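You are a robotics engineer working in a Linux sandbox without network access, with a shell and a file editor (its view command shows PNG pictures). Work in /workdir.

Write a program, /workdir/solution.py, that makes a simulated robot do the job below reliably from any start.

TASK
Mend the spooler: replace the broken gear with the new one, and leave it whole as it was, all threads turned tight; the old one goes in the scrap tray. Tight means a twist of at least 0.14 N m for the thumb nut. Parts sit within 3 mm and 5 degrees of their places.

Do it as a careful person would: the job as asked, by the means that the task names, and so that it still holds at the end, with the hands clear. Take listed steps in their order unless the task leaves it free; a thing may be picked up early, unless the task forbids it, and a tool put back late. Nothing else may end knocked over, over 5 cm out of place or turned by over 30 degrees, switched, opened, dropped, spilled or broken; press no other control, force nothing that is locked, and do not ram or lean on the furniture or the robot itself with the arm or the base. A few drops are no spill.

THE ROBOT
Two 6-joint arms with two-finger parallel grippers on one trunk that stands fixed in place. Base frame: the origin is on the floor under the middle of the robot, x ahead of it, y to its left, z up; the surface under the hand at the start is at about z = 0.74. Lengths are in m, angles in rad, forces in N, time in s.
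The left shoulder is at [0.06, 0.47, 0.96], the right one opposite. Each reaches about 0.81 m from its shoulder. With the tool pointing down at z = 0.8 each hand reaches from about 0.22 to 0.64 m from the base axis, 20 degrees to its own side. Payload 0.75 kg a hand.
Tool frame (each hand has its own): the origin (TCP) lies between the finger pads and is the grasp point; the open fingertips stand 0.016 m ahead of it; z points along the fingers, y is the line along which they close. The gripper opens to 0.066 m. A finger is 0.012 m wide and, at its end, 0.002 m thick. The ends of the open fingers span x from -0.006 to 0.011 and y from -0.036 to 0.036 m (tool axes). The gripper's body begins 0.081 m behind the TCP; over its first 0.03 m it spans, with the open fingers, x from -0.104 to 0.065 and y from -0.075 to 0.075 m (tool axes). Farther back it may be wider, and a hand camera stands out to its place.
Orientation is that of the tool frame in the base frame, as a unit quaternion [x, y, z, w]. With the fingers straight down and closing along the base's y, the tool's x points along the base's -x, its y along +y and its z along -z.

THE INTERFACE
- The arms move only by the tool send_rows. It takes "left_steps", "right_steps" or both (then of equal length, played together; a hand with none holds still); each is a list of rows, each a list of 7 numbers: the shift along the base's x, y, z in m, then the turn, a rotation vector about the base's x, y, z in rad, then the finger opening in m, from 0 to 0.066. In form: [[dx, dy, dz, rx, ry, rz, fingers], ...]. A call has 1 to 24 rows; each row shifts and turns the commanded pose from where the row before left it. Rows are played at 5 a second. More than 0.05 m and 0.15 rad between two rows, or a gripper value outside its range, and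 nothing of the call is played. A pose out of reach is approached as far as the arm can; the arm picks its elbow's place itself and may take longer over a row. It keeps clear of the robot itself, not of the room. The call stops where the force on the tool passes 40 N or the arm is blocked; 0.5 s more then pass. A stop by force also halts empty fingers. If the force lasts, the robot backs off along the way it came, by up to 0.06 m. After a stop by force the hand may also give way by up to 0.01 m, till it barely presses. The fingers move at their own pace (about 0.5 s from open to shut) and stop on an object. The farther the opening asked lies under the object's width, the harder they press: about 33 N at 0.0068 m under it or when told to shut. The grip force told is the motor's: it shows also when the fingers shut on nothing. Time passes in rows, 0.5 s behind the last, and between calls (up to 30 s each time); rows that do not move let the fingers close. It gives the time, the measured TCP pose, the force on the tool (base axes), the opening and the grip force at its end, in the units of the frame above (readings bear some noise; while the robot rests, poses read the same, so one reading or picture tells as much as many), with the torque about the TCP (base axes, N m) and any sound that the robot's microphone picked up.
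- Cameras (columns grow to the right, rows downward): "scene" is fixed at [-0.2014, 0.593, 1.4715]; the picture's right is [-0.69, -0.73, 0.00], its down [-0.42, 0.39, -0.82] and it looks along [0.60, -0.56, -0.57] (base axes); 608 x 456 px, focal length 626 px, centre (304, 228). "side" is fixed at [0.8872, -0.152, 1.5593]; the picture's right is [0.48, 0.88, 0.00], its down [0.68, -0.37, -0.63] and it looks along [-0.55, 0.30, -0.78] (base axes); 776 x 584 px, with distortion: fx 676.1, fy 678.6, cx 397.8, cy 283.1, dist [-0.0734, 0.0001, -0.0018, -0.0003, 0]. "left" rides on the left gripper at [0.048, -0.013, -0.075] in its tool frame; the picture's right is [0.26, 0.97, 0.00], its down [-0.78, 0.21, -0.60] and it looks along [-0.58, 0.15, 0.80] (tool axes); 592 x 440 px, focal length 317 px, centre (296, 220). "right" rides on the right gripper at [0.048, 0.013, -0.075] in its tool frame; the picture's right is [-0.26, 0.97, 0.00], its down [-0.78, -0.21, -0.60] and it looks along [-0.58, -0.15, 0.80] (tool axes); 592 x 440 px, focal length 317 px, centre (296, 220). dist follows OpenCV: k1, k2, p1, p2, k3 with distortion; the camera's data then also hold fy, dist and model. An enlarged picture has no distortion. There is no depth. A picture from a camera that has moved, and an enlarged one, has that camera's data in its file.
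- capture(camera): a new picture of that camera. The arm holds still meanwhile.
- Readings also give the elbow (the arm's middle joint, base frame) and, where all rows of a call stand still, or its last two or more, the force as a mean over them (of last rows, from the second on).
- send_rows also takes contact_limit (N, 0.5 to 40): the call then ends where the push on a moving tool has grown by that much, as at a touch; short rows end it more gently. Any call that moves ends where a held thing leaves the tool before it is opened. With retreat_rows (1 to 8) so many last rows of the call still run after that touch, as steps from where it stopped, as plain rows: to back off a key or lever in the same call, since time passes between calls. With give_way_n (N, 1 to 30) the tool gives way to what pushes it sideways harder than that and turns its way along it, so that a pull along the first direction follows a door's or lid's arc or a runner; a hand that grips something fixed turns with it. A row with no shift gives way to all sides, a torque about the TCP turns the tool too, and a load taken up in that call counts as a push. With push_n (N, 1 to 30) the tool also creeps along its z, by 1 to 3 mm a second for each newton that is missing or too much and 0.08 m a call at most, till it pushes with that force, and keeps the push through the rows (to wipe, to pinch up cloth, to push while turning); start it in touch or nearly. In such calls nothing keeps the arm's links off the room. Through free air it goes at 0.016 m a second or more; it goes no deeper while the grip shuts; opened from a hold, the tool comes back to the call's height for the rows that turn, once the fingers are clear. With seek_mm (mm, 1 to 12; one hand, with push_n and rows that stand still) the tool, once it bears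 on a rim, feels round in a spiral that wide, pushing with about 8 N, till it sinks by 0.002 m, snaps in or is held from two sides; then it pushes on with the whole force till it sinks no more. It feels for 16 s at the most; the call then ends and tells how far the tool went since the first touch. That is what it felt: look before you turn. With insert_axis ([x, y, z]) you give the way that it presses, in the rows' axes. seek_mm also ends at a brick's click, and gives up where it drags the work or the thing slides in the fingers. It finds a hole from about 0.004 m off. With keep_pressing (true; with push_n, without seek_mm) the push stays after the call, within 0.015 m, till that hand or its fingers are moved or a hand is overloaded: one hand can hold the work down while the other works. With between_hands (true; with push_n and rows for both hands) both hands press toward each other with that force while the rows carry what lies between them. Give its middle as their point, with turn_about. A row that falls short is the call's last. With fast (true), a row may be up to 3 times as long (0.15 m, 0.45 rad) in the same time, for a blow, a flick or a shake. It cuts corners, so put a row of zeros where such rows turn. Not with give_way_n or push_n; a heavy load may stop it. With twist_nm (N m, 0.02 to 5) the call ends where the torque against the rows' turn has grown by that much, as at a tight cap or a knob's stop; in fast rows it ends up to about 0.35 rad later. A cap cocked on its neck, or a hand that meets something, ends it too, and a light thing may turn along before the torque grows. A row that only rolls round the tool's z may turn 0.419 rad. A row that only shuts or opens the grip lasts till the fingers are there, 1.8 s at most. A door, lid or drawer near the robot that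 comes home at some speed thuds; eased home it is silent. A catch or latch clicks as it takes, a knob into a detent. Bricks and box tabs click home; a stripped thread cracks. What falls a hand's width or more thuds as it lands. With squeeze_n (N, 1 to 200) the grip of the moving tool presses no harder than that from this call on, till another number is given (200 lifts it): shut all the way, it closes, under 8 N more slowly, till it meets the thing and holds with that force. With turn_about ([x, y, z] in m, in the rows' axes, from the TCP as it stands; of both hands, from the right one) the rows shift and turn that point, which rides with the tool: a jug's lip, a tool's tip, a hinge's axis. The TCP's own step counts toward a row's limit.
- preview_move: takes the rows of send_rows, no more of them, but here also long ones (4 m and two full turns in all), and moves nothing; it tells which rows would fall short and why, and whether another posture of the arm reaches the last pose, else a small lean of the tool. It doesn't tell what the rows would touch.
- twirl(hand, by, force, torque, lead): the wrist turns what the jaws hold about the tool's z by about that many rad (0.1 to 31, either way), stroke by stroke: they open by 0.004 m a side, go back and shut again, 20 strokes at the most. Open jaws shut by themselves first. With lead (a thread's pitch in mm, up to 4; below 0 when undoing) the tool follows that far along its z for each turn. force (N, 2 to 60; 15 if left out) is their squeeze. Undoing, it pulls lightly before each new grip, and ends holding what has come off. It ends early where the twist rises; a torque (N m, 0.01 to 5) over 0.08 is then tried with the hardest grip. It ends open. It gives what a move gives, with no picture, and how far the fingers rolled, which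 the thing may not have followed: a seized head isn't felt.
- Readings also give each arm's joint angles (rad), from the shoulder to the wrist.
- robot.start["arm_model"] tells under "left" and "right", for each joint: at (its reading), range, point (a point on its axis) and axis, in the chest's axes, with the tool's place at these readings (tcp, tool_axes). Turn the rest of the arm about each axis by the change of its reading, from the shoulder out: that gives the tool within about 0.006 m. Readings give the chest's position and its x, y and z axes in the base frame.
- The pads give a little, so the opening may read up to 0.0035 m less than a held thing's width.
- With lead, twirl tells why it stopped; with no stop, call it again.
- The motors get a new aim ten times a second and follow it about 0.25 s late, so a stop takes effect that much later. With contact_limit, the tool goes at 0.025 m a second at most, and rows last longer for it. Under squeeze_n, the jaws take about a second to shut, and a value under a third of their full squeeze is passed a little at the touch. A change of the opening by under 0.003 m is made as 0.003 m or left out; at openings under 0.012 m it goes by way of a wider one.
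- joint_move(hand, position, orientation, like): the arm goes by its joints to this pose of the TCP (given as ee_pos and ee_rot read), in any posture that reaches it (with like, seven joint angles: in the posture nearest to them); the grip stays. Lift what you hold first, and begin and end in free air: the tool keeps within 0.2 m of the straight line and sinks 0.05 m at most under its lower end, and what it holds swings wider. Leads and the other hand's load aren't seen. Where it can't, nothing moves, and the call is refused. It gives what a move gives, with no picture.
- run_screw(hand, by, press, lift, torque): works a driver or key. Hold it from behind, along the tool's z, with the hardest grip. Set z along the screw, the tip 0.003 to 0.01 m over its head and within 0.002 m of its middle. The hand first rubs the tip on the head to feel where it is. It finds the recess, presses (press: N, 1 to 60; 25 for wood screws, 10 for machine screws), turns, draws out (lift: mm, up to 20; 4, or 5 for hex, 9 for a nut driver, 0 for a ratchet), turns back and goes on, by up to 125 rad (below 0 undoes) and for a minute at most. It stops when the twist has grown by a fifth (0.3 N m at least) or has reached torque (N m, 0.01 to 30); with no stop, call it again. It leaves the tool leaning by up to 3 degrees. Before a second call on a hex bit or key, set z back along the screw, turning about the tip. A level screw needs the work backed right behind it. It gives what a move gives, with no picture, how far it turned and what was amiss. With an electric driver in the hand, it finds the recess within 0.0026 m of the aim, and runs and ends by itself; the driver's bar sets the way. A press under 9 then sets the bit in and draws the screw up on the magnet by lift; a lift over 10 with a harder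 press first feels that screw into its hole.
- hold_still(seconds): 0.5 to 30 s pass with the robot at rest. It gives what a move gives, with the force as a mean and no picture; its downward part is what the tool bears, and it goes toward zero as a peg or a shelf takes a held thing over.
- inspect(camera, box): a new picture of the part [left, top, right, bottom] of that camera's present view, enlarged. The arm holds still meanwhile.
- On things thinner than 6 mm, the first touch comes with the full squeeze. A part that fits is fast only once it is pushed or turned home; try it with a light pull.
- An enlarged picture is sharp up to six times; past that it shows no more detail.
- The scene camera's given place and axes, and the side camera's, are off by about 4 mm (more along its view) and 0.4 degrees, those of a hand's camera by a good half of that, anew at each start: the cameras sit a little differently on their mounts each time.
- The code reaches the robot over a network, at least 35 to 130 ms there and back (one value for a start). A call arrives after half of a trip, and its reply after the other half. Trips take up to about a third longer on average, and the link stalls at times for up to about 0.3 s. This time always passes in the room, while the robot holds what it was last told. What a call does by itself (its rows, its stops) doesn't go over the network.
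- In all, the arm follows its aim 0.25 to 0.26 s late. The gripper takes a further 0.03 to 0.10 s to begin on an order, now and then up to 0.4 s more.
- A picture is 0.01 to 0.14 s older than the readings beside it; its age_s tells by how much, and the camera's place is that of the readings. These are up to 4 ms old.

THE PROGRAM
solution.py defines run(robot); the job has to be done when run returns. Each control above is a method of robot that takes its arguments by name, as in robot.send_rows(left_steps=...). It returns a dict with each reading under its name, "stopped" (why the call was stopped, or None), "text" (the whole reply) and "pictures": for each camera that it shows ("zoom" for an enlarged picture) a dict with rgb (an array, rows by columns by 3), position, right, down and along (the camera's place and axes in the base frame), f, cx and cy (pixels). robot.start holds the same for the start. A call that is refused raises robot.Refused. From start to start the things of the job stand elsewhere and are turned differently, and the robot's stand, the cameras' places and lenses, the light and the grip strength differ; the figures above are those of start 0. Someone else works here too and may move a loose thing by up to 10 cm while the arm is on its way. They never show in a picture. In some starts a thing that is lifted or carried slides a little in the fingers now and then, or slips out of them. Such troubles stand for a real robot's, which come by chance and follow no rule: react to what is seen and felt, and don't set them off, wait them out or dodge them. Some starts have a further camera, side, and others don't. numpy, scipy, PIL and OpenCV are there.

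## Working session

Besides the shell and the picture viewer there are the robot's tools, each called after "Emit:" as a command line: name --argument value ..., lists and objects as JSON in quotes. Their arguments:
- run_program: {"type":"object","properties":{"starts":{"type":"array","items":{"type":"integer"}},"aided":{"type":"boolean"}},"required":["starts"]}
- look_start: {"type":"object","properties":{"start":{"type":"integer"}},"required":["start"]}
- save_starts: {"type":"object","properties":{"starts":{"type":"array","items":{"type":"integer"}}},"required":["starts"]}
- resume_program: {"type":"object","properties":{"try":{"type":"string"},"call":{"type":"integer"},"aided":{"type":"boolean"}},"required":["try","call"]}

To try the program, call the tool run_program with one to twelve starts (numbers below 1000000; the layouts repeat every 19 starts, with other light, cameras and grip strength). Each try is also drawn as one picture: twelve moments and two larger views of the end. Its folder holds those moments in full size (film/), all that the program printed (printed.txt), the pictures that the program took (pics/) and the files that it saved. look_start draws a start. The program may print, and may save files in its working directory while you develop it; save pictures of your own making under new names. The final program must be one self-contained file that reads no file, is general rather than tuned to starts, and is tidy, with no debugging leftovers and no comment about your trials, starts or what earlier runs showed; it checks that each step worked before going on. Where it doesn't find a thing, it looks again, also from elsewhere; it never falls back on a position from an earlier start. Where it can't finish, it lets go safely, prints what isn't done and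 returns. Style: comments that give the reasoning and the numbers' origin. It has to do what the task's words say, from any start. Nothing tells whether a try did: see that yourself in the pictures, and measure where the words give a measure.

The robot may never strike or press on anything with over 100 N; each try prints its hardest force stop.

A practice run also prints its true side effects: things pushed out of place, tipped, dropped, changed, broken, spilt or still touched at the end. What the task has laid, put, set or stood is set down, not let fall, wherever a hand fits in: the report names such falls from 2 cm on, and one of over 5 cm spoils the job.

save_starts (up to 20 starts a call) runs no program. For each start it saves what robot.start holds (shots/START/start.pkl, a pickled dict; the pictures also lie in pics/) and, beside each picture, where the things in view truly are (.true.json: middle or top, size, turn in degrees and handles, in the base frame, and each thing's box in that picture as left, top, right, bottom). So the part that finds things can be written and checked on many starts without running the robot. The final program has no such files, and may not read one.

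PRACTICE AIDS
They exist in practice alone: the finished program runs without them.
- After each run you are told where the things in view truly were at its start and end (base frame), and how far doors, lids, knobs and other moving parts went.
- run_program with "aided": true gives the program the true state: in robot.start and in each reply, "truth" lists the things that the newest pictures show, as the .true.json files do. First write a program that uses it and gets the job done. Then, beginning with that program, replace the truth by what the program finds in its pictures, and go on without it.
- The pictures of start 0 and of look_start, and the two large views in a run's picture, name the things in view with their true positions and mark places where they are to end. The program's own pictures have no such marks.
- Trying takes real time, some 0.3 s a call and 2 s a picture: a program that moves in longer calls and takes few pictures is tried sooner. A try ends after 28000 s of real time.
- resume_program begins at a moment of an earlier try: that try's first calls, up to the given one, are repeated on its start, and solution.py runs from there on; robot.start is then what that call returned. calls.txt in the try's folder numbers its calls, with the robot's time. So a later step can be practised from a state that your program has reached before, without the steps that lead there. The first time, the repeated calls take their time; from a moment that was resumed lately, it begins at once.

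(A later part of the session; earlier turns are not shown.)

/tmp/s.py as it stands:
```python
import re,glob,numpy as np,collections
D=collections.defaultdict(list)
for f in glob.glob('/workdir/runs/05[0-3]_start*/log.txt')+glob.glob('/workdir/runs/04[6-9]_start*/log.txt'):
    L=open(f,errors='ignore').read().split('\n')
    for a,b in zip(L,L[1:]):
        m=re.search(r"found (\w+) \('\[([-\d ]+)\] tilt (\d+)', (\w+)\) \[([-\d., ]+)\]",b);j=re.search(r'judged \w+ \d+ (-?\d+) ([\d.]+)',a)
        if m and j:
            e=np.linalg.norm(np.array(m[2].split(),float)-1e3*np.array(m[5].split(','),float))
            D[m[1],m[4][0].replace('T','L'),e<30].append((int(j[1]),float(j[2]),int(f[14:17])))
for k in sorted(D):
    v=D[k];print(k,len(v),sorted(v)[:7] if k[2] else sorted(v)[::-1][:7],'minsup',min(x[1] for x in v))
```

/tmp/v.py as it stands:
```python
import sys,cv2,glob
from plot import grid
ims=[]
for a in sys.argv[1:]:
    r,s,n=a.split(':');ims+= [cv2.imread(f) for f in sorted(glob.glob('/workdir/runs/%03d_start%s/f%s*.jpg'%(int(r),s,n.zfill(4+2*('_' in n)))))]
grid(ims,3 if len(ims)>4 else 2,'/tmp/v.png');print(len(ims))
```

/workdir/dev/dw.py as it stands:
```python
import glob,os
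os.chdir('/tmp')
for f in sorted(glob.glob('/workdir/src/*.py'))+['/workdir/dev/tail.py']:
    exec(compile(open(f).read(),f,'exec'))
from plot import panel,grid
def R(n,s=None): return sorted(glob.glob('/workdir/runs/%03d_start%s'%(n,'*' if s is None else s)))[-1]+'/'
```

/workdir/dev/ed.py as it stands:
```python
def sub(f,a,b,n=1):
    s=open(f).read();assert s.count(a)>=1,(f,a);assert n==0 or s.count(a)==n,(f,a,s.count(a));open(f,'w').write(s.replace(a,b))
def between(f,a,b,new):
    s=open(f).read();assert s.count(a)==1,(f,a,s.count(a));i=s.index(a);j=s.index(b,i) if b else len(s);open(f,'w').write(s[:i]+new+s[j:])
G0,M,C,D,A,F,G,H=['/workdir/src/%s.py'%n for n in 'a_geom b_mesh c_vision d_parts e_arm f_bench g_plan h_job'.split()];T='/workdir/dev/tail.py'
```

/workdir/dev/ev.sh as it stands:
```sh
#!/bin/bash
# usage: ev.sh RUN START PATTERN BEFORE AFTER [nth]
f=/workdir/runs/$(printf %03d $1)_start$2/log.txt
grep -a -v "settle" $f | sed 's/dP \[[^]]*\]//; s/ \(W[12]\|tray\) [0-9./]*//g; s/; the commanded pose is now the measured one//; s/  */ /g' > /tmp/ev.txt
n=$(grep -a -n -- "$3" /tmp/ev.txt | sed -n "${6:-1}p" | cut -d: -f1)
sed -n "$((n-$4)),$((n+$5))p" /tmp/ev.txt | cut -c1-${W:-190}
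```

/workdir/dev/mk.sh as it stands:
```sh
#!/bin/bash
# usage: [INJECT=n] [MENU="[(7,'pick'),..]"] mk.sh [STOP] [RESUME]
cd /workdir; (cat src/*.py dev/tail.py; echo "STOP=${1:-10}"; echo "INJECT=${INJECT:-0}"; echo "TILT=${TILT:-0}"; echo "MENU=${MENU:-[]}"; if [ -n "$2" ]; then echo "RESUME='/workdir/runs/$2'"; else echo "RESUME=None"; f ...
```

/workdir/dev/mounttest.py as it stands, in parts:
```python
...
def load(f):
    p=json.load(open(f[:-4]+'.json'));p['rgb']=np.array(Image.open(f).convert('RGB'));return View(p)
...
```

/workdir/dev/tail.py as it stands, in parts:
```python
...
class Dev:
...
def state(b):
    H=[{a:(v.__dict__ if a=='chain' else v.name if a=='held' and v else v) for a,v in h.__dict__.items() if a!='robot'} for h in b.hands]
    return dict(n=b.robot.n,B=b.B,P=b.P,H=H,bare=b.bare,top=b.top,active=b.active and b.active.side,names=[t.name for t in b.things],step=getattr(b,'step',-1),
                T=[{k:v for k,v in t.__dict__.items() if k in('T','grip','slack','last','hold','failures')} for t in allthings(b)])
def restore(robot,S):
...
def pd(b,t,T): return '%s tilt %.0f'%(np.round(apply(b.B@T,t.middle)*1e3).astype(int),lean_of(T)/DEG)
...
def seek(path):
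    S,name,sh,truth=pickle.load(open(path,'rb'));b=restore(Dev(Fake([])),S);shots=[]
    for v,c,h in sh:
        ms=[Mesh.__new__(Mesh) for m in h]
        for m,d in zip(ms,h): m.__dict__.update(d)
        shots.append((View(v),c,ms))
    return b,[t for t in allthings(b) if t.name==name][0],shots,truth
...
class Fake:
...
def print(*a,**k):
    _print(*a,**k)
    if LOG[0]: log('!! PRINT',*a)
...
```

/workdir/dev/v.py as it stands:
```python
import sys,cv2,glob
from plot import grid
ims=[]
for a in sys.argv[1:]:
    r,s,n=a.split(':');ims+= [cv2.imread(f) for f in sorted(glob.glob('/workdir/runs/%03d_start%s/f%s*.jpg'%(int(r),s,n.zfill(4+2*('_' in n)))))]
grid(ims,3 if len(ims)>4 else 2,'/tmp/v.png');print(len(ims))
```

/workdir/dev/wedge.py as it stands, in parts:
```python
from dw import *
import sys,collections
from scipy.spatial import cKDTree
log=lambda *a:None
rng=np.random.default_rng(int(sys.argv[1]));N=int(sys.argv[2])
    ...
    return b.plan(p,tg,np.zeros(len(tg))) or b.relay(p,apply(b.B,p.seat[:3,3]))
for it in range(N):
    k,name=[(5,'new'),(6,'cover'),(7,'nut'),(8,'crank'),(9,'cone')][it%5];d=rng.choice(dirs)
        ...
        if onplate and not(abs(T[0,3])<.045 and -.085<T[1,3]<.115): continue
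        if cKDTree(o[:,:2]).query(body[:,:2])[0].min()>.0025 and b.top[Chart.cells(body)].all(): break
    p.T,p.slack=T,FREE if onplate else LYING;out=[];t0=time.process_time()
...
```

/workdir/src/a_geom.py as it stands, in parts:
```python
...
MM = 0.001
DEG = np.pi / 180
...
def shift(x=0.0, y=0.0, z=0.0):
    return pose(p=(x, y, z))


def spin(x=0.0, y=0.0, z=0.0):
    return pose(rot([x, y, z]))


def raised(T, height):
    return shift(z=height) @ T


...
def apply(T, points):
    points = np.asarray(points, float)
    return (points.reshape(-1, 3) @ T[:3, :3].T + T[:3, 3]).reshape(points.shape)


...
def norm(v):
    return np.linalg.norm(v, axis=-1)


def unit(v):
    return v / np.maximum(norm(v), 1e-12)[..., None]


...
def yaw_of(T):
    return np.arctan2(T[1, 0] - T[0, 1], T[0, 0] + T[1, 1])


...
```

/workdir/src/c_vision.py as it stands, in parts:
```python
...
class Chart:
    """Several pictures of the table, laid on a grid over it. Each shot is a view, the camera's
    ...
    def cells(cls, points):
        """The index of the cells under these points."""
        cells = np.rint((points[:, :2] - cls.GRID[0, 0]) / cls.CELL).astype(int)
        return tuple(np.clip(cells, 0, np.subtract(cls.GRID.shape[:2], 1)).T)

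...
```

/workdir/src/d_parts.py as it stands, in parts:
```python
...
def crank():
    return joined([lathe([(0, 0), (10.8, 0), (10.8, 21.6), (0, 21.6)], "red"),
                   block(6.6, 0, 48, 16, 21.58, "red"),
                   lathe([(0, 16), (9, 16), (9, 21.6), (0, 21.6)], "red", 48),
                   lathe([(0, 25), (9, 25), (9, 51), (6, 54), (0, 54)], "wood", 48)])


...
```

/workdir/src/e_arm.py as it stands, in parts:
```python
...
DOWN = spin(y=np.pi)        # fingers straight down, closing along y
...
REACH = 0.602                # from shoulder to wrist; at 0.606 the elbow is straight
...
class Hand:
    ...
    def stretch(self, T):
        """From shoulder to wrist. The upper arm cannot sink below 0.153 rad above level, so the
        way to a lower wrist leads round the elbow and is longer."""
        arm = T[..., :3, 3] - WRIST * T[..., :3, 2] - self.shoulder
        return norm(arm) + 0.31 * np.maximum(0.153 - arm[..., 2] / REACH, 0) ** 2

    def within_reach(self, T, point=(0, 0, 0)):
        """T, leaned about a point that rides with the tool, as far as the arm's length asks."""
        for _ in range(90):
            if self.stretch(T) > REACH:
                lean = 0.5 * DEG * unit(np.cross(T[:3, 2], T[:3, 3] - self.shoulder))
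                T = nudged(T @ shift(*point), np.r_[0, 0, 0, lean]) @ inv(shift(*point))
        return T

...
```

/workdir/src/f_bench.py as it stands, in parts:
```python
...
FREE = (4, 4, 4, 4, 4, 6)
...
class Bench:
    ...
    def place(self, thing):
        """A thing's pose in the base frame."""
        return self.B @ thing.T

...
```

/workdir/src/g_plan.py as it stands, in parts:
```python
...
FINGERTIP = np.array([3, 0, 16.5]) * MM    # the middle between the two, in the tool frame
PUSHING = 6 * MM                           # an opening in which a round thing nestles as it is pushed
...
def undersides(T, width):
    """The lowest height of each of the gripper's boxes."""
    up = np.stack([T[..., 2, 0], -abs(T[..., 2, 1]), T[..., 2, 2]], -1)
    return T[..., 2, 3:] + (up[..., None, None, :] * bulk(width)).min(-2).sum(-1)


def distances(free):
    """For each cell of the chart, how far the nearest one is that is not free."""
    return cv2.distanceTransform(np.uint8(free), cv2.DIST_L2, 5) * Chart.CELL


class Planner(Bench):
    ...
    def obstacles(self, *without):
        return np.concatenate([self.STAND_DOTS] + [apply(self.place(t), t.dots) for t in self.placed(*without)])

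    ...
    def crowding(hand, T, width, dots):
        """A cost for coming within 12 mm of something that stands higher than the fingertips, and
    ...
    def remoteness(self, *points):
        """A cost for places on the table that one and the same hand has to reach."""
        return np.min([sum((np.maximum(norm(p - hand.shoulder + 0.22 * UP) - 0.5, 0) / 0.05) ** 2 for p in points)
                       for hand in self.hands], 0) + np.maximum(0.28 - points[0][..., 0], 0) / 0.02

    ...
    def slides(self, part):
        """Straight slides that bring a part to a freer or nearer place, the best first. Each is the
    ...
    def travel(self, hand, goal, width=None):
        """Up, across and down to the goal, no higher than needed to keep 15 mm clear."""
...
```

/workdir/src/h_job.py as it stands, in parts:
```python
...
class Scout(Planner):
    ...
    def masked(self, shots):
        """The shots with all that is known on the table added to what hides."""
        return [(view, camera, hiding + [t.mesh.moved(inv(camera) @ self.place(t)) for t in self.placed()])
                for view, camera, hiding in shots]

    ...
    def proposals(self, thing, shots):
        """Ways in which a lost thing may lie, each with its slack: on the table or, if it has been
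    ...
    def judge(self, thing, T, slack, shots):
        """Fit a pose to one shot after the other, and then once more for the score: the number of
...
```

```bash
cd /workdir && cat > /tmp/e1.py <<'EOF'
from ed import *
between(G,'''    def slides(self, part):''','''    def travel(self, hand, goal, width=None):''','''    def slides(self, part):
        """Straight slides that bring a part to a freer or nearer place. For each direction, the best
        first: the part's rear, just over what it lies on, and the ways to go, again the best first."""
        body = apply(self.place(part), part.dots)
        low, middle = body[:, 2].min(), body.mean(0)
        blocked = (self.room(part, above=low + 4 * MM) == 0) | (self.top == 0)
        room = np.minimum(self.room(part), distances(self.bare) + 10 * MM)

        def cost(way):
            crowded = np.maximum(1 - room[Chart.cells(body + way)] / 0.06, 0).mean()
            return 10 * crowded + self.remoteness(middle + way) + norm(way) / 0.08

        found = []
        for heading in np.arange(0, 360, 10) * DEG:
            R, ways = spin(z=heading)[:3, :3], []
            for way in np.arange(10, 151, 10)[:, None] * MM * R[:, 0]:
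                if blocked[Chart.cells(body + way)].mean() > blocked[Chart.cells(body)].mean() + 0.08:
                    break
                if norm(way) > 25 * MM and cost(way) < cost(0 * way):
                    ways.append(way)
            along, aside, _ = ((body - middle) @ R).T
            rear = middle + along[abs(aside) < abs(aside).min() + 8 * MM].min() * R[:, 0]
            if ways:
                found.append((np.r_[rear[:2], low + 2 * MM], sorted(ways, key=cost)))
        return sorted(found, key=lambda slide: cost(slide[1][0]))

    def push_plan(self, part):
        """A hand, the tool poses at which it begins and ends a push, and the part's way; or None."""
        others, everything = self.obstacles(part), self.obstacles()

        def tips_at(hand, point, attitude, dots):
            T = shift(*point) @ attitude @ shift(*-FINGERTIP)
            if hand.stretch(T) < REACH + 0.12:
                T = hand.within_reach(T, FINGERTIP)
                T = raised(T, point[2] - undersides(T, PUSHING).min())
                return T if self.crowding(hand, T, PUSHING, dots) < np.inf else None

        for rear, ways in self.slides(part):
            heading = np.arctan2(ways[0][1], ways[0][0])
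            for turn, back, tilt, hand in product((0, 180, 90, 270), (10, 22), (0, 20, -20), self.hands):
                attitude = spin(z=heading) @ spin(x=tilt * DEG) @ spin(z=turn * DEG) @ DOWN
                start = tips_at(hand, rear - back * MM * unit(ways[0]), attitude, everything)
                for way in ways if start is not None else ():
                    path = [tips_at(hand, rear + way * k / 3, attitude, others) for k in (1, 2, 3)]
                    if all(T is not None for T in path):
                        return hand, start, path[-1], way

''')
EOF
dev/py /tmp/e1.py; sed -i 's/^from dw import \*/import dw\nfrom dw import */; s/^log=lambda/dw.log=lambda/; s/and b.top\[Chart.cells(body)\].all(): break/and b.top[Chart.cells(body)].all() and T[0,3]<.11: break/' dev/wedge.py; sed -i 's/for it in range(N):/for it in range(N):\n    rng=np.random.default_rng(int(sys.argv[1])*1000+it)/; s/\[it%5\]/[[0,1,2,2,2,3,3,3,4][it%9]]/' dev/wedge.py; (timeout 560 dev/py dev/wedge.py 1 150 > /tmp/w1.txt &  timeout 560 dev/py dev/wedge.py 2 150 > /tmp/w2.txt; wait); cut -c1-210 /tmp/w1.txt /tmp/w2.txt
```

```text
054_start50 nut [-38.  -7.  23.] tilt 44 ['r [ 338 -121  770] hd -70 lean 20 way [-51. 141.]', 'ok'] 7s
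054_start45 nut [65. 18. 11.] tilt 90 ['l [485   5 759] hd -0 lean 20 way [  0. 130.]', 'l [485 135 759] hd -0 lean 20 way [  0. 120.]', 'ok'] 11s
058_start73 crank [ 80. -18.  10.] tilt 90 ['l [459  52 759] hd 90 lean 0 way [  -0. -130.]', 'ok'] 2s
058_start75 crank [-58. 162.  13.] tilt 148 ['NONE(14)'] 4s
054_start46 nut [ 41. -15.  24.] tilt 90 ['l [409  75 770] hd -90 lean 0 way [  -0. -150.]', 'ok'] 4s
058_start65 nut [ 34. -25.  24.] tilt 90 ['l [408  70 771] hd -90 lean 20 way [  -0. -130.]', 'ok'] 6s
060_start86 nut [-33. -27.  24.] tilt 90 ['l [435 -31 770] hd 180 lean 20 way [  -0. -100.]', 'ok'] 5s
60_start104 crank [ 21. 204.  10.] tilt 90 ['l [506 103 757] hd 50 lean 20 way [ 90. 107.]', 'ok'] 4s
058_start64 crank [-41. 189.  22.] tilt 18 ['l [438 210 758] hd -170 lean 20 way [-108.  -19.]', 'ok'] 3s
058_start75 crank [94. 39. 10.] tilt 90 ['l [570  64 760] hd 100 lean 17 way [-14.  79.]', 'ok'] 4s
060_start80 nut [-60. -61.  11.] tilt 90 ['r [ 363 -127  757] hd 110 lean 20 way [-51. 141.]', 'ok'] 7s
054_start41 nut [ 31. -41.  23.] tilt 44 ['NONE(6)'] 5s
058_start70 nut [-43. -11.  24.] tilt 90 ['r [430  88 772] hd 73 lean 29 way [ -48. -132.]', 'ok'] 5s
058_start68 nut [ 98. -37.  10.] tilt 44 ['l [475  56 758] hd -110 lean 20 way [ -51. -141.]', 'ok'] 5s
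054_start47 nut [ 86. -34.  11.] tilt 90 ['r [599 -80 757] hd 81 lean 27 way [ -26. -148.]', 'ok'] 4s
054_start42 crank [104.  74.  13.] tilt 148 ['r [516 -20 756] hd 180 lean 14 way [ 0. 60.]', 'ok'] 5s
054_start47 nut [-63.  56.  10.] tilt 44 ['l [450   5 757] hd -100 lean 20 way [-12. -69.]', 'ok'] 6s
054_start47 nut [65. 55. 11.] tilt 90 ['NONE(8)'] 5s
054_start47 nut [ 32. -42.  20.] tilt 180 ['NONE(6)'] 4s
060_start80 nut [-37.  22.  20.] tilt 180 ['NONE(16)'] 6s
060_start79 crank [66. -3. 22.] tilt 18 ['NONE(7)'] 3s
060_start93 crank [ 23. 151.  13.] tilt 148 ['l [346 276 759] hd -10 lean 0 way [39. -7.]', 'l [451 204 760] hd -70 lean 20 way [-31.  85.]', 'ok'] 8s
054_start51 nut [-33. -30.  24.] tilt 90 ['l [430  66 772] hd -90 lean 20 way [  -0. -150.]', 'ok'] 8s
054_start48 crank [81. 84. 13.] tilt 148 ['NONE(10)'] 6s
060_start93 crank [80. 49. 13.] tilt 148 ['NONE(3)'] 3s
new {(0, 'ok'): 15}
cover {(0, 'ok'): 16}
nut {(0, 'ok'): 28, (1, 'ok'): 10, (2, 'ok'): 1, (0, 'NONE'): 4}
crank {(0, 'ok'): 32, (1, 'ok'): 5, (0, 'NONE'): 4, (2, 'ok'): 1}
cone {(0, 'ok'): 15}
060_start74 nut [75. 27. 11.] tilt 90 ['l [441 111 759] hd 180 lean 20 way [  0. 110.]', 'NONE(2)'] 9s
60_start105 nut [ 42. -14.  24.] tilt 90 ['NONE(13)'] 7s
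054_start51 crank [83. 40. 22.] tilt 18 ['l [548  55 759] hd -90 lean 14 way [  0. 150.]', 'ok'] 3s
060_start72 nut [-41.  -3.  24.] tilt 90 ['l [432 140 773] hd 70 lean 20 way [ -51. -141.]', 'ok'] 4s
60_start105 nut [-41. -86.  24.] tilt 90 ['l [ 432 -101  772] hd -102 lean 30 way [ -9. -49.]', 'ok'] 6s
054_start48 crank [ 72. 124.  13.] tilt 148 ['l [567  31 759] hd -70 lean 23 way [-10.  28.]', 'NONE(2)'] 5s
054_start51 nut [ 64. -31.  10.] tilt 44 ['NONE(11)'] 7s
058_start70 crank [66. 32. 22.] tilt 18 ['l [531  44 757] hd 90 lean 12 way [  0. 150.]', 'ok'] 3s
058_start70 nut [-43. -33.  24.] tilt 90 ['r [430  64 772] hd 72 lean 25 way [ -41. -113.]', 'ok'] 6s
058_start75 nut [ 71. -87.   7.] tilt 180 ['r [566  -1 761] hd 40 lean 30 way [-115.  -96.]', 'ok'] 9s
058_start66 crank [-93. 165.  13.] tilt 148 ['l [476  92 756] hd -170 lean 0 way [-49.  -9.]', 'ok'] 5s
060_start86 nut [-33. 133.   7.] tilt 180 ['NONE(10)'] 5s
054_start46 crank [88. 55. 10.] tilt 90 ['l [453 104 758] hd 90 lean 20 way [  0. 120.]', 'ok'] 3s
060_start91 nut [43. 90. 24.] tilt 90 ['l [521 175 772] hd -170 lean 19 way [-21. 118.]', 'ok'] 5s
60_start105 crank [-106.  157.   13.] tilt 148 ['r [392  79 758] hd -60 lean 14 way [-45.  78.]', 'ok'] 5s
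060_start72 nut [ 31. -37.  20.] tilt 0 ['NONE(12)'] 6s
060_start91 nut [ 66. -31.   7.] tilt 180 ['l [536 117 757] hd -90 lean 0 way [  -0. -150.]', 'ok'] 7s
054_start48 nut [72. 14. 11.] tilt 90 ['r [549 -52 758] hd -0 lean 14 way [ 0. 50.]', 'NONE(8)'] 9s
054_start40 nut [-33. -23.  24.] tilt 90 ['l [378 -34 773] hd -90 lean 20 way [  -0. -130.]', 'ok'] 9s
060_start86 crank [ 72. 134.  13.] tilt 148 ['l [546  63 757] hd -170 lean 20 way [-5. 30.]', 'NONE(3)'] 5s
058_start68 nut [  47. -109.   10.] tilt 44 ['l [434 -18 758] hd -120 lean 6 way [-45. -78.]', 'ok'] 5s
058_start66 nut [76. -2.  7.] tilt 180 ['r [590 -58 757] hd -100 lean 24 way [ -24. -138.]', 'ok'] 7s
new {(0, 'ok'): 15}
cover {(0, 'ok'): 16}
nut {(0, 'ok'): 30, (1, 'NONE'): 2, (0, 'NONE'): 4, (1, 'ok'): 9}
crank {(1, 'ok'): 5, (0, 'ok'): 37, (1, 'NONE'): 2}
cone {(0, 'ok'): 15}
```

```bash
cd /workdir && cat > /tmp/t4.py <<'EOF'
from dw import *
S=pickle.load(open('/workdir/runs/064_start115/seek0964_crank.pkl','rb'))[0]
pickle.dump(S,open('/workdir/runs/064_start115/mark8b.pkl','wb'));print(S['n'],S['step'])
EOF
dev/py /tmp/t4.py; dev/mk.sh 10 064_start115/mark8b.pkl
```

```text
964 8
```

Emit:
resume_program --try "064_start115" --call 964 --aided true

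```text
start 115: the program ran to its end; ended at 1185 s after 53 calls; force stops 0; side effects: none; picture: runs/065_start115/film.png
truly, at the start (base frame, m): crank gear middle [0.47, 0.122, 0.773], turned -90.0 degrees; spindle gear middle [0.47, 0.026, 0.773], turned -90.0 degrees; new gear middle [0.314, -0.072, 0.746], turned -19.0 degrees; gear cover middle [0.47, 0.082, 0.773], turned -90.0 degrees; thumb nut middle [0.47, 0.064, 0.782], turned -90.0 degrees; spooler crank middle [0.47, 0.145, 0.805], turned -90.0 degrees; winding cone middle [0.47, 0.026, 0.826], turned -90.0 degrees; broken gear middle [0.47, 0.064, 0.762], turned -82.0 degrees; scrap tray top [0.338, 0.305, 0.744], turned -51.0 degrees; leaflet middle [0.64, 0.083, 0.873], turned -84.0 degrees; scrap tray middle [0.338, 0.305, 0.755], turned -51.0 degrees
truly, at the end (base frame, m): crank gear middle [0.47, 0.122, 0.773], turned -90.0 degrees; spindle gear middle [0.47, 0.026, 0.773], turned -90.0 degrees; new gear middle [0.47, 0.064, 0.762], turned -49.0 degrees; gear cover middle [0.47, 0.083, 0.773], turned -90.0 degrees; thumb nut middle [0.47, 0.064, 0.782], turned -76.0 degrees; spooler crank middle [0.525, 0.16, 0.757], turned -60.0 degrees; winding cone middle [0.517, 0.384, 0.788], turned -91.0 degrees; broken gear middle [0.339, 0.305, 0.75], turned 18.0 degrees; scrap tray top [0.338, 0.304, 0.744], turned -51.0 degrees; scrap tray middle [0.338, 0.304, 0.755], turned -51.0 degrees
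FAILED Unfinished('no grip reaches the crank')
calls 1017 sim 1185 real 119 cpu 66
```

```bash
cd /workdir && W=260 dev/ev.sh 65 115 "=== STEP 8" 0 70 | grep -v "travel\|look" | head -24; ls runs/065_start115/seek*; dev/py dev/v.py 64:115:962 64:115:964 64:115:951 64:115:954
```

```text
[964] === STEP 8 putting on the crank t 0
[977] judged crank 22 16 0.29 [529 158 744] tilt 100 F | 9 0.31 [316 253 779] tilt 153 F | 8 0.27 [521 154 753] tilt 151 F TRUE [0.525, 0.16, 0.757] y-60.0 t131
[983] judged crank 22 -0 0.25 [523 170 758] tilt 18 L | -3 0.24 [520 147 758] tilt 142 F | -9 0.23 [520 163 763] tilt 20 F TRUE [0.525, 0.16, 0.757] y-60.0 t131
[983] judged crank 19 9 0.34 [538 146 754] tilt 84 F | 4 0.28 [520 161 765] tilt 90 F | 4 0.27 [500 177 779] tilt 90 F TRUE [0.525, 0.16, 0.757] y-60.0 t131
[983] !! found crank False [0.525, 0.16, 0.757] y-60.0 t131 30s
[1015] judged crank 18 65 0.40 [526 156 760] tilt 108 F | 64 0.37 [518 160 765] tilt 25 F | 48 0.36 [522 150 753] tilt 146 F TRUE [0.525, 0.16, 0.757] y-60.0 t131
[1015] judged crank 22 160 0.66 [525 160 753] tilt 131 F | 28 0.30 [515 158 773] tilt 33 F | 14 0.28 [519 166 763] tilt 18 F TRUE [0.525, 0.16, 0.757] y-60.0 t131
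[1015] !! found crank ('[525 160 753] tilt 131', False) [0.525, 0.16, 0.757] y-60.0 t131 31s
[1015] plan crank NONE 0.0s
[1015] plan crank NONE 0.0s
[1015] plan crank NONE 0.0s
[1015] plan crank NONE 0.0s
[1015] plan crank NONE 0.0s
[1015] !! push crank None 1s
[1015] Traceback (most recent call last):
 File "solution.py", line 2340, in run
 b.persist(steps[k][1],True)
 ~~~~~~~~~^^^^^^^^^^^^^^^^^^
 File "solution.py", line 1747, in persist
 if attempt():
 ~~~~~~~^^
 File "solution.py", line 1975, in mount
 return self.bring(part, lambda: targets, self.seat)
 ~~~~~~~~~~^^^^^^^^^^^^^^^^^^^^^^^^^^^^^^^^^^
runs/065_start115/seek0972_crank.pkl
runs/065_start115/seek0977_crank.pkl
runs/065_start115/seek0983_crank.pkl
runs/065_start115/seek1007_crank.pkl
runs/065_start115/seek1015_crank.pkl
4
```

View /tmp/v.png

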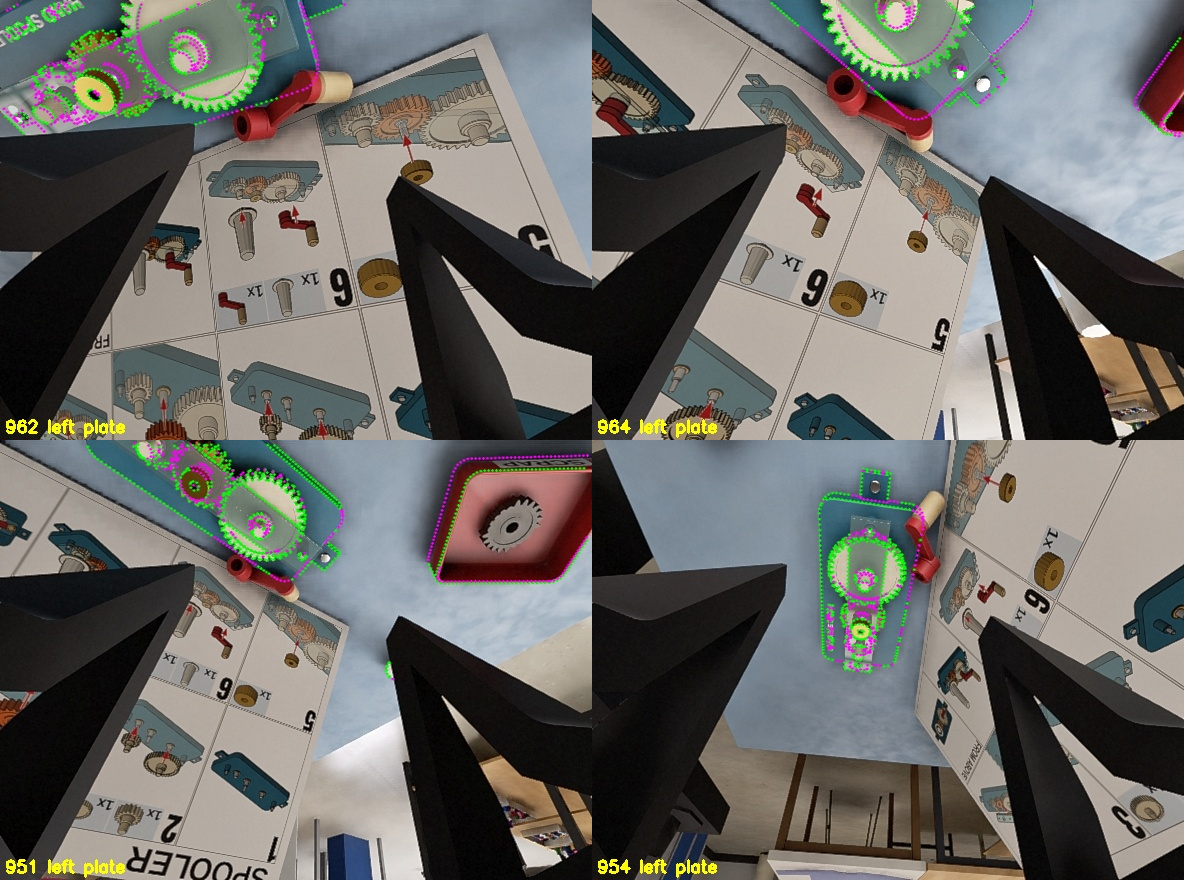

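```bash
cd /workdir && cat > /tmp/t8.py <<'EOF'
import dw
from dw import *
b,t,shots,truth=seek('/workdir/runs/065_start115/seek1015_crank.pkl')
b0,t0,sh0,_=seek('/workdir/runs/065_start115/seek1007_crank.pkl')
m=b0.masked(sh0);js=sorted([b0.judge(t0,T,s,m) for T,s in b0.proposals(t0,sh0)],key=lambda j:-j[0])
m=b.masked(shots);js=sorted([b.judge(t,j[2],j[3],m) for j in js[:3]],key=lambda j:-j[0]);print([(j[0],pd(b,t,j[2])) for j in js])
t.T,t.slack=js[0][2],FREE
pickle.dump(state(b),open('/tmp/s115.pkl','wb'))
print('leaflet',b.place(b.leaflet)[:3,3]*1e3,yaw_of(b.place(b.leaflet))/DEG)
for rear,ways in b.slides(t): print(rear*1e3,[np.round(w[:2]*1e3) for w in ways[:3]],len(ways))
EOF
dev/py /tmp/t8.py 2>&1 | tail -20
```

```text
[(np.float64(160.29511390396732), '[525 160 753] tilt 131'), (np.float64(11.646448454973552), '[517 155 770] tilt 19'), (np.float64(0.1892229168138897), '[522 150 753] tilt 146')]
leaflet [555.   64.7 736.9] 5.9415983481406025
[536.  120.1 741. ] [array([-44., 122.]), array([-48., 132.]), array([-41., 113.])] 13
[529.1 117.4 741. ] [array([-21., 118.]), array([-23., 128.]), array([-19., 108.])] 13
[521.6 116.9 741. ] [array([  0., 130.]), array([  0., 120.]), array([  0., 140.])] 13
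[509.1 125.2 741. ] [array([ 51., 141.]), array([ 48., 132.]), array([ 44., 122.])] 11
[514.6 119.6 741. ] [array([ 24., 138.]), array([ 23., 128.]), array([ 26., 148.])] 13
[507.2 134.7 741. ] [array([15., 26.]), array([ 75., 130.]), array([20., 35.])] 3
[514.2 150.8 741. ] [array([19., 23.])] 1
```

```bash
cd /workdir && cat > /tmp/e1.py <<'EOF'
from ed import *
sub(G,'''        """Straight slides that bring a part to a freer or nearer place. For each direction, the best
        first: the part's rear, just over what it lies on, and the ways to go, again the best first."""
''','''        """Straight slides that bring a part to a freer or nearer place, the best first. Each is a
        point at the part's rear, low down or half way up, and the ways to push it from there."""
''')
sub(G,'''            if ways:
                found.append((np.r_[rear[:2], low + 2 * MM], sorted(ways, key=cost)))
''','''            found += [(np.r_[rear[:2], z + 2 * MM], sorted(ways, key=cost)) for z in (low, middle[2]) if ways]
''')
EOF
dev/py /tmp/e1.py; cat > /tmp/t8.py <<'EOF'
import dw
from dw import *
b=restore(Dev(Fake([])),pickle.load(open('/tmp/s115.pkl','rb')));b.push_plan(b.crank)
S=pickle.load(open('/workdir/runs/064_start115/mark8b.pkl','rb'));b2=restore(Dev(Fake([])),S);b2.crank.T,b2.crank.slack=b.crank.T,FREE;b2.push_plan(b2.crank)
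pickle.dump(state(b2),open('/workdir/runs/064_start115/mark8c.pkl','wb'))
EOF
dev/py /tmp/t8.py 2>&1 | tail;  dev/mk.sh 10 064_start115/mark8c.pkl
```

```text
[0] !! push crank ('left', '[535 106 777] hd -70 lean 20', '[484 247 777] hd -70 lean 20', array([-47.9, 131.6,   0. ])) 0s
[0] !! push crank ('left', '[535 106 777] hd -70 lean 20', '[484 247 777] hd -70 lean 20', array([-47.9, 131.6,   0. ])) 0s
```

Emit:
resume_program --try "064_start115" --call 964 --aided true

```text
start 115: the program ran to its end; ended at 1318 s after 194 calls; force stops 0; side effects: none; picture: runs/066_start115/film.png
truly, at the start (base frame, m): crank gear middle [0.47, 0.122, 0.773], turned -90.0 degrees; spindle gear middle [0.47, 0.026, 0.773], turned -90.0 degrees; new gear middle [0.314, -0.072, 0.746], turned -19.0 degrees; gear cover middle [0.47, 0.082, 0.773], turned -90.0 degrees; thumb nut middle [0.47, 0.064, 0.782], turned -90.0 degrees; spooler crank middle [0.47, 0.145, 0.805], turned -90.0 degrees; winding cone middle [0.47, 0.026, 0.826], turned -90.0 degrees; broken gear middle [0.47, 0.064, 0.762], turned -82.0 degrees; scrap tray top [0.338, 0.305, 0.744], turned -51.0 degrees; leaflet middle [0.64, 0.083, 0.873], turned -84.0 degrees; scrap tray middle [0.338, 0.305, 0.755], turned -51.0 degrees
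truly, at the end (base frame, m): crank gear middle [0.47, 0.122, 0.773], turned -91.0 degrees; spindle gear middle [0.47, 0.026, 0.773], turned -89.0 degrees; new gear middle [0.47, 0.064, 0.762], turned -49.0 degrees; gear cover middle [0.47, 0.082, 0.773], turned -90.0 degrees; thumb nut middle [0.47, 0.064, 0.782], turned -76.0 degrees; winding cone middle [0.47, 0.026, 0.826], turned -91.0 degrees; broken gear middle [0.339, 0.305, 0.75], turned 18.0 degrees; scrap tray top [0.338, 0.304, 0.744], turned -51.0 degrees; scrap tray middle [0.338, 0.304, 0.755], turned -51.0 degrees
DONE
calls 1158 sim 1318 real 158 cpu 40
```

```bash
cd /workdir && W=200 dev/ev.sh 66 115 "=== STEP 8" 0 130 | grep -v "travel\|look" | head -50
```

```text
[964] === STEP 8 putting on the crank t 0
[964] plan crank NONE 0.0s
[964] plan crank NONE 0.0s
[964] plan crank NONE 0.0s
[964] plan crank NONE 0.0s
[964] plan crank NONE 0.0s
[964] !! push crank ('left', '[535 106 777] hd -70 lean 20', '[484 247 777] hd -70 lean 20', array([-47.9, 131.6, 0. ])) 0s
[976] advance left -0.6 xy [1.2 0.2] z/F 15.2/-1 13.3/1 12.5/0 8.2/0 2.8/2 -0.6/2
[977] !! TRUTH moved spooler crank [0.525, 0.16, 0.757] -> [0.509, 0.225, 0.75] yaw -45.0 tilt 90
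[992] judged crank 22 227 0.60 [510 225 747] tilt 90 L | 206 0.61 [509 226 749] tilt 93 F | 201 0.61 [509 226 749] tilt 92 F TRUE [0.509, 0.225, 0.75] y-45.0 t90
[992] judged crank 23 216 0.56 [509 225 747] tilt 90 L | 216 0.56 [509 225 747] tilt 90 L | 194 0.57 [509 225 748] tilt 88 F TRUE [0.509, 0.225, 0.75] y-45.0 t90
[992] !! found crank ('[509 225 747] tilt 90', True) [0.509, 0.225, 0.75] y-45.0 t90 19s
[992] plan crank NONE 0.0s
[992] plan crank NONE 0.0s
[992] plan crank left [501 254 757] hd 46 lean 12 s0.481 c9 -> [356 86 758] hd -90 lean 12 s0.466 c22 0.1s
[1004] advance left 0.4 xy [-0.2 0.5] z/F 16.9/1 14.1/2 12.3/1 9.9/1 5.9/1 2.4/1 0.4/2
[1007] grip w 16.6 force 32.9 {}
[1009] plan crank NONE 0.0s
[1009] plan crank NONE 0.0s
[1009] plan crank left [356 87 758] hd -89 lean 13 s0.462 c23 0.0s
[1023] advance left 4.0 xy [-1.1 0.8] z/F 14.2/0 11.6/1 9.3/1 7.3/0 5.8/4 5.8/4 4.9/8 4.8/11 4.0/16
[1027] plan crank NONE 0.0s
[1027] plan crank right [357 77 752] hd -89 lean 42 s0.537 c11 -> [301 80 773] hd 143 lean 51 s0.544 c61 0.2s
[1041] advance left 0.3 xy [1. 0.4] z/F 16.1/0 11.7/2 9.2/2 5.9/2 3.5/1 1.3/1 1.5/-2 0.3/-3
[1047] grip w 16.4 force 33.2 {}
[1049] plan crank NONE 0.0s
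[1049] plan crank right [301 81 772] hd 143 lean 50 s0.545 c61 0.1s
[1061] advance left 6.6 xy [-0.7 -1.1] z/F 12.1/1 10.7/0 11.6/0 6.7/1 6.6/7 6.6/11
[1065] plan crank left [339 127 763] hd 35 lean 13 s0.460 c51 -> [470 118 798] hd -100 lean 6 s0.554 c16 0.0s
[1078] advance left -0.7 xy [ 0.1 -0.8] z/F 18.5/1 15.0/1 11.8/1 8.2/1 4.7/1 2.8/0 -0.7/0
[1081] grip w 20.9 force 32.4 {}
[1083] plan crank left [470 118 797] hd -101 lean 5 s0.555 c16 0.0s
[1102] advance left 2.9 xy [-0.6 -0.3] z/F 17.6/-1 17.1/0 18.3/0 14.9/0 11.5/1 8.8/2 5.3/0 4.6/1 3.2/5 3.0/11 2.9/14
[1107] !! heard: snap
[1107] press F 7.8 -> 0.1/7 -0.0/8 -0.1/14 -0.3/16 -1.2/18 snapped True
[1112] sits crank True [ 0.1 0.8 1.2 0.9 -0.3 0. ] [0.47, 0.145, 0.805] y-90.0 t0
[1112] === STEP 9 putting on the cone t 1264.5
[1112] plan cone left [523 389 827] hd -45 lean 12 s0.442 c78 -> [471 25 865] hd -45 lean 12 s0.572 c98 0.0s
[1124] advance left -0.2 xy [ 1.1 -0.3] z/F 16.5/-1 14.6/1 12.2/2 9.9/1 6.4/0 4.2/1 -0.2/1
[1128] grip w 28.7 force 33.1 {}
[1130] plan cone left [471 24 866] hd -45 lean 12 s0.574 c97 0.0s
[1146] advance left 1.9 xy [-0.3 0.7] z/F 10.6/-2 11.0/-0 11.2/-1 8.7/-1 2.0/4 2.0/5 1.9/9
[1151] !! heard: snap
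[1151] press F 6.1 -> 0.0/8 -0.2/11 -0.3/13 -0.6/17 -1.2/23 snapped True
[1156] sits cone True [-0. 0. 0.1 -0.1 -0.5 -0.6] [0.47, 0.026, 0.826] y-91.0 t0
[1158] !! PRINT DONE
[1158] !! PRINT calls 1158 sim 1318 real 158 cpu 40
```

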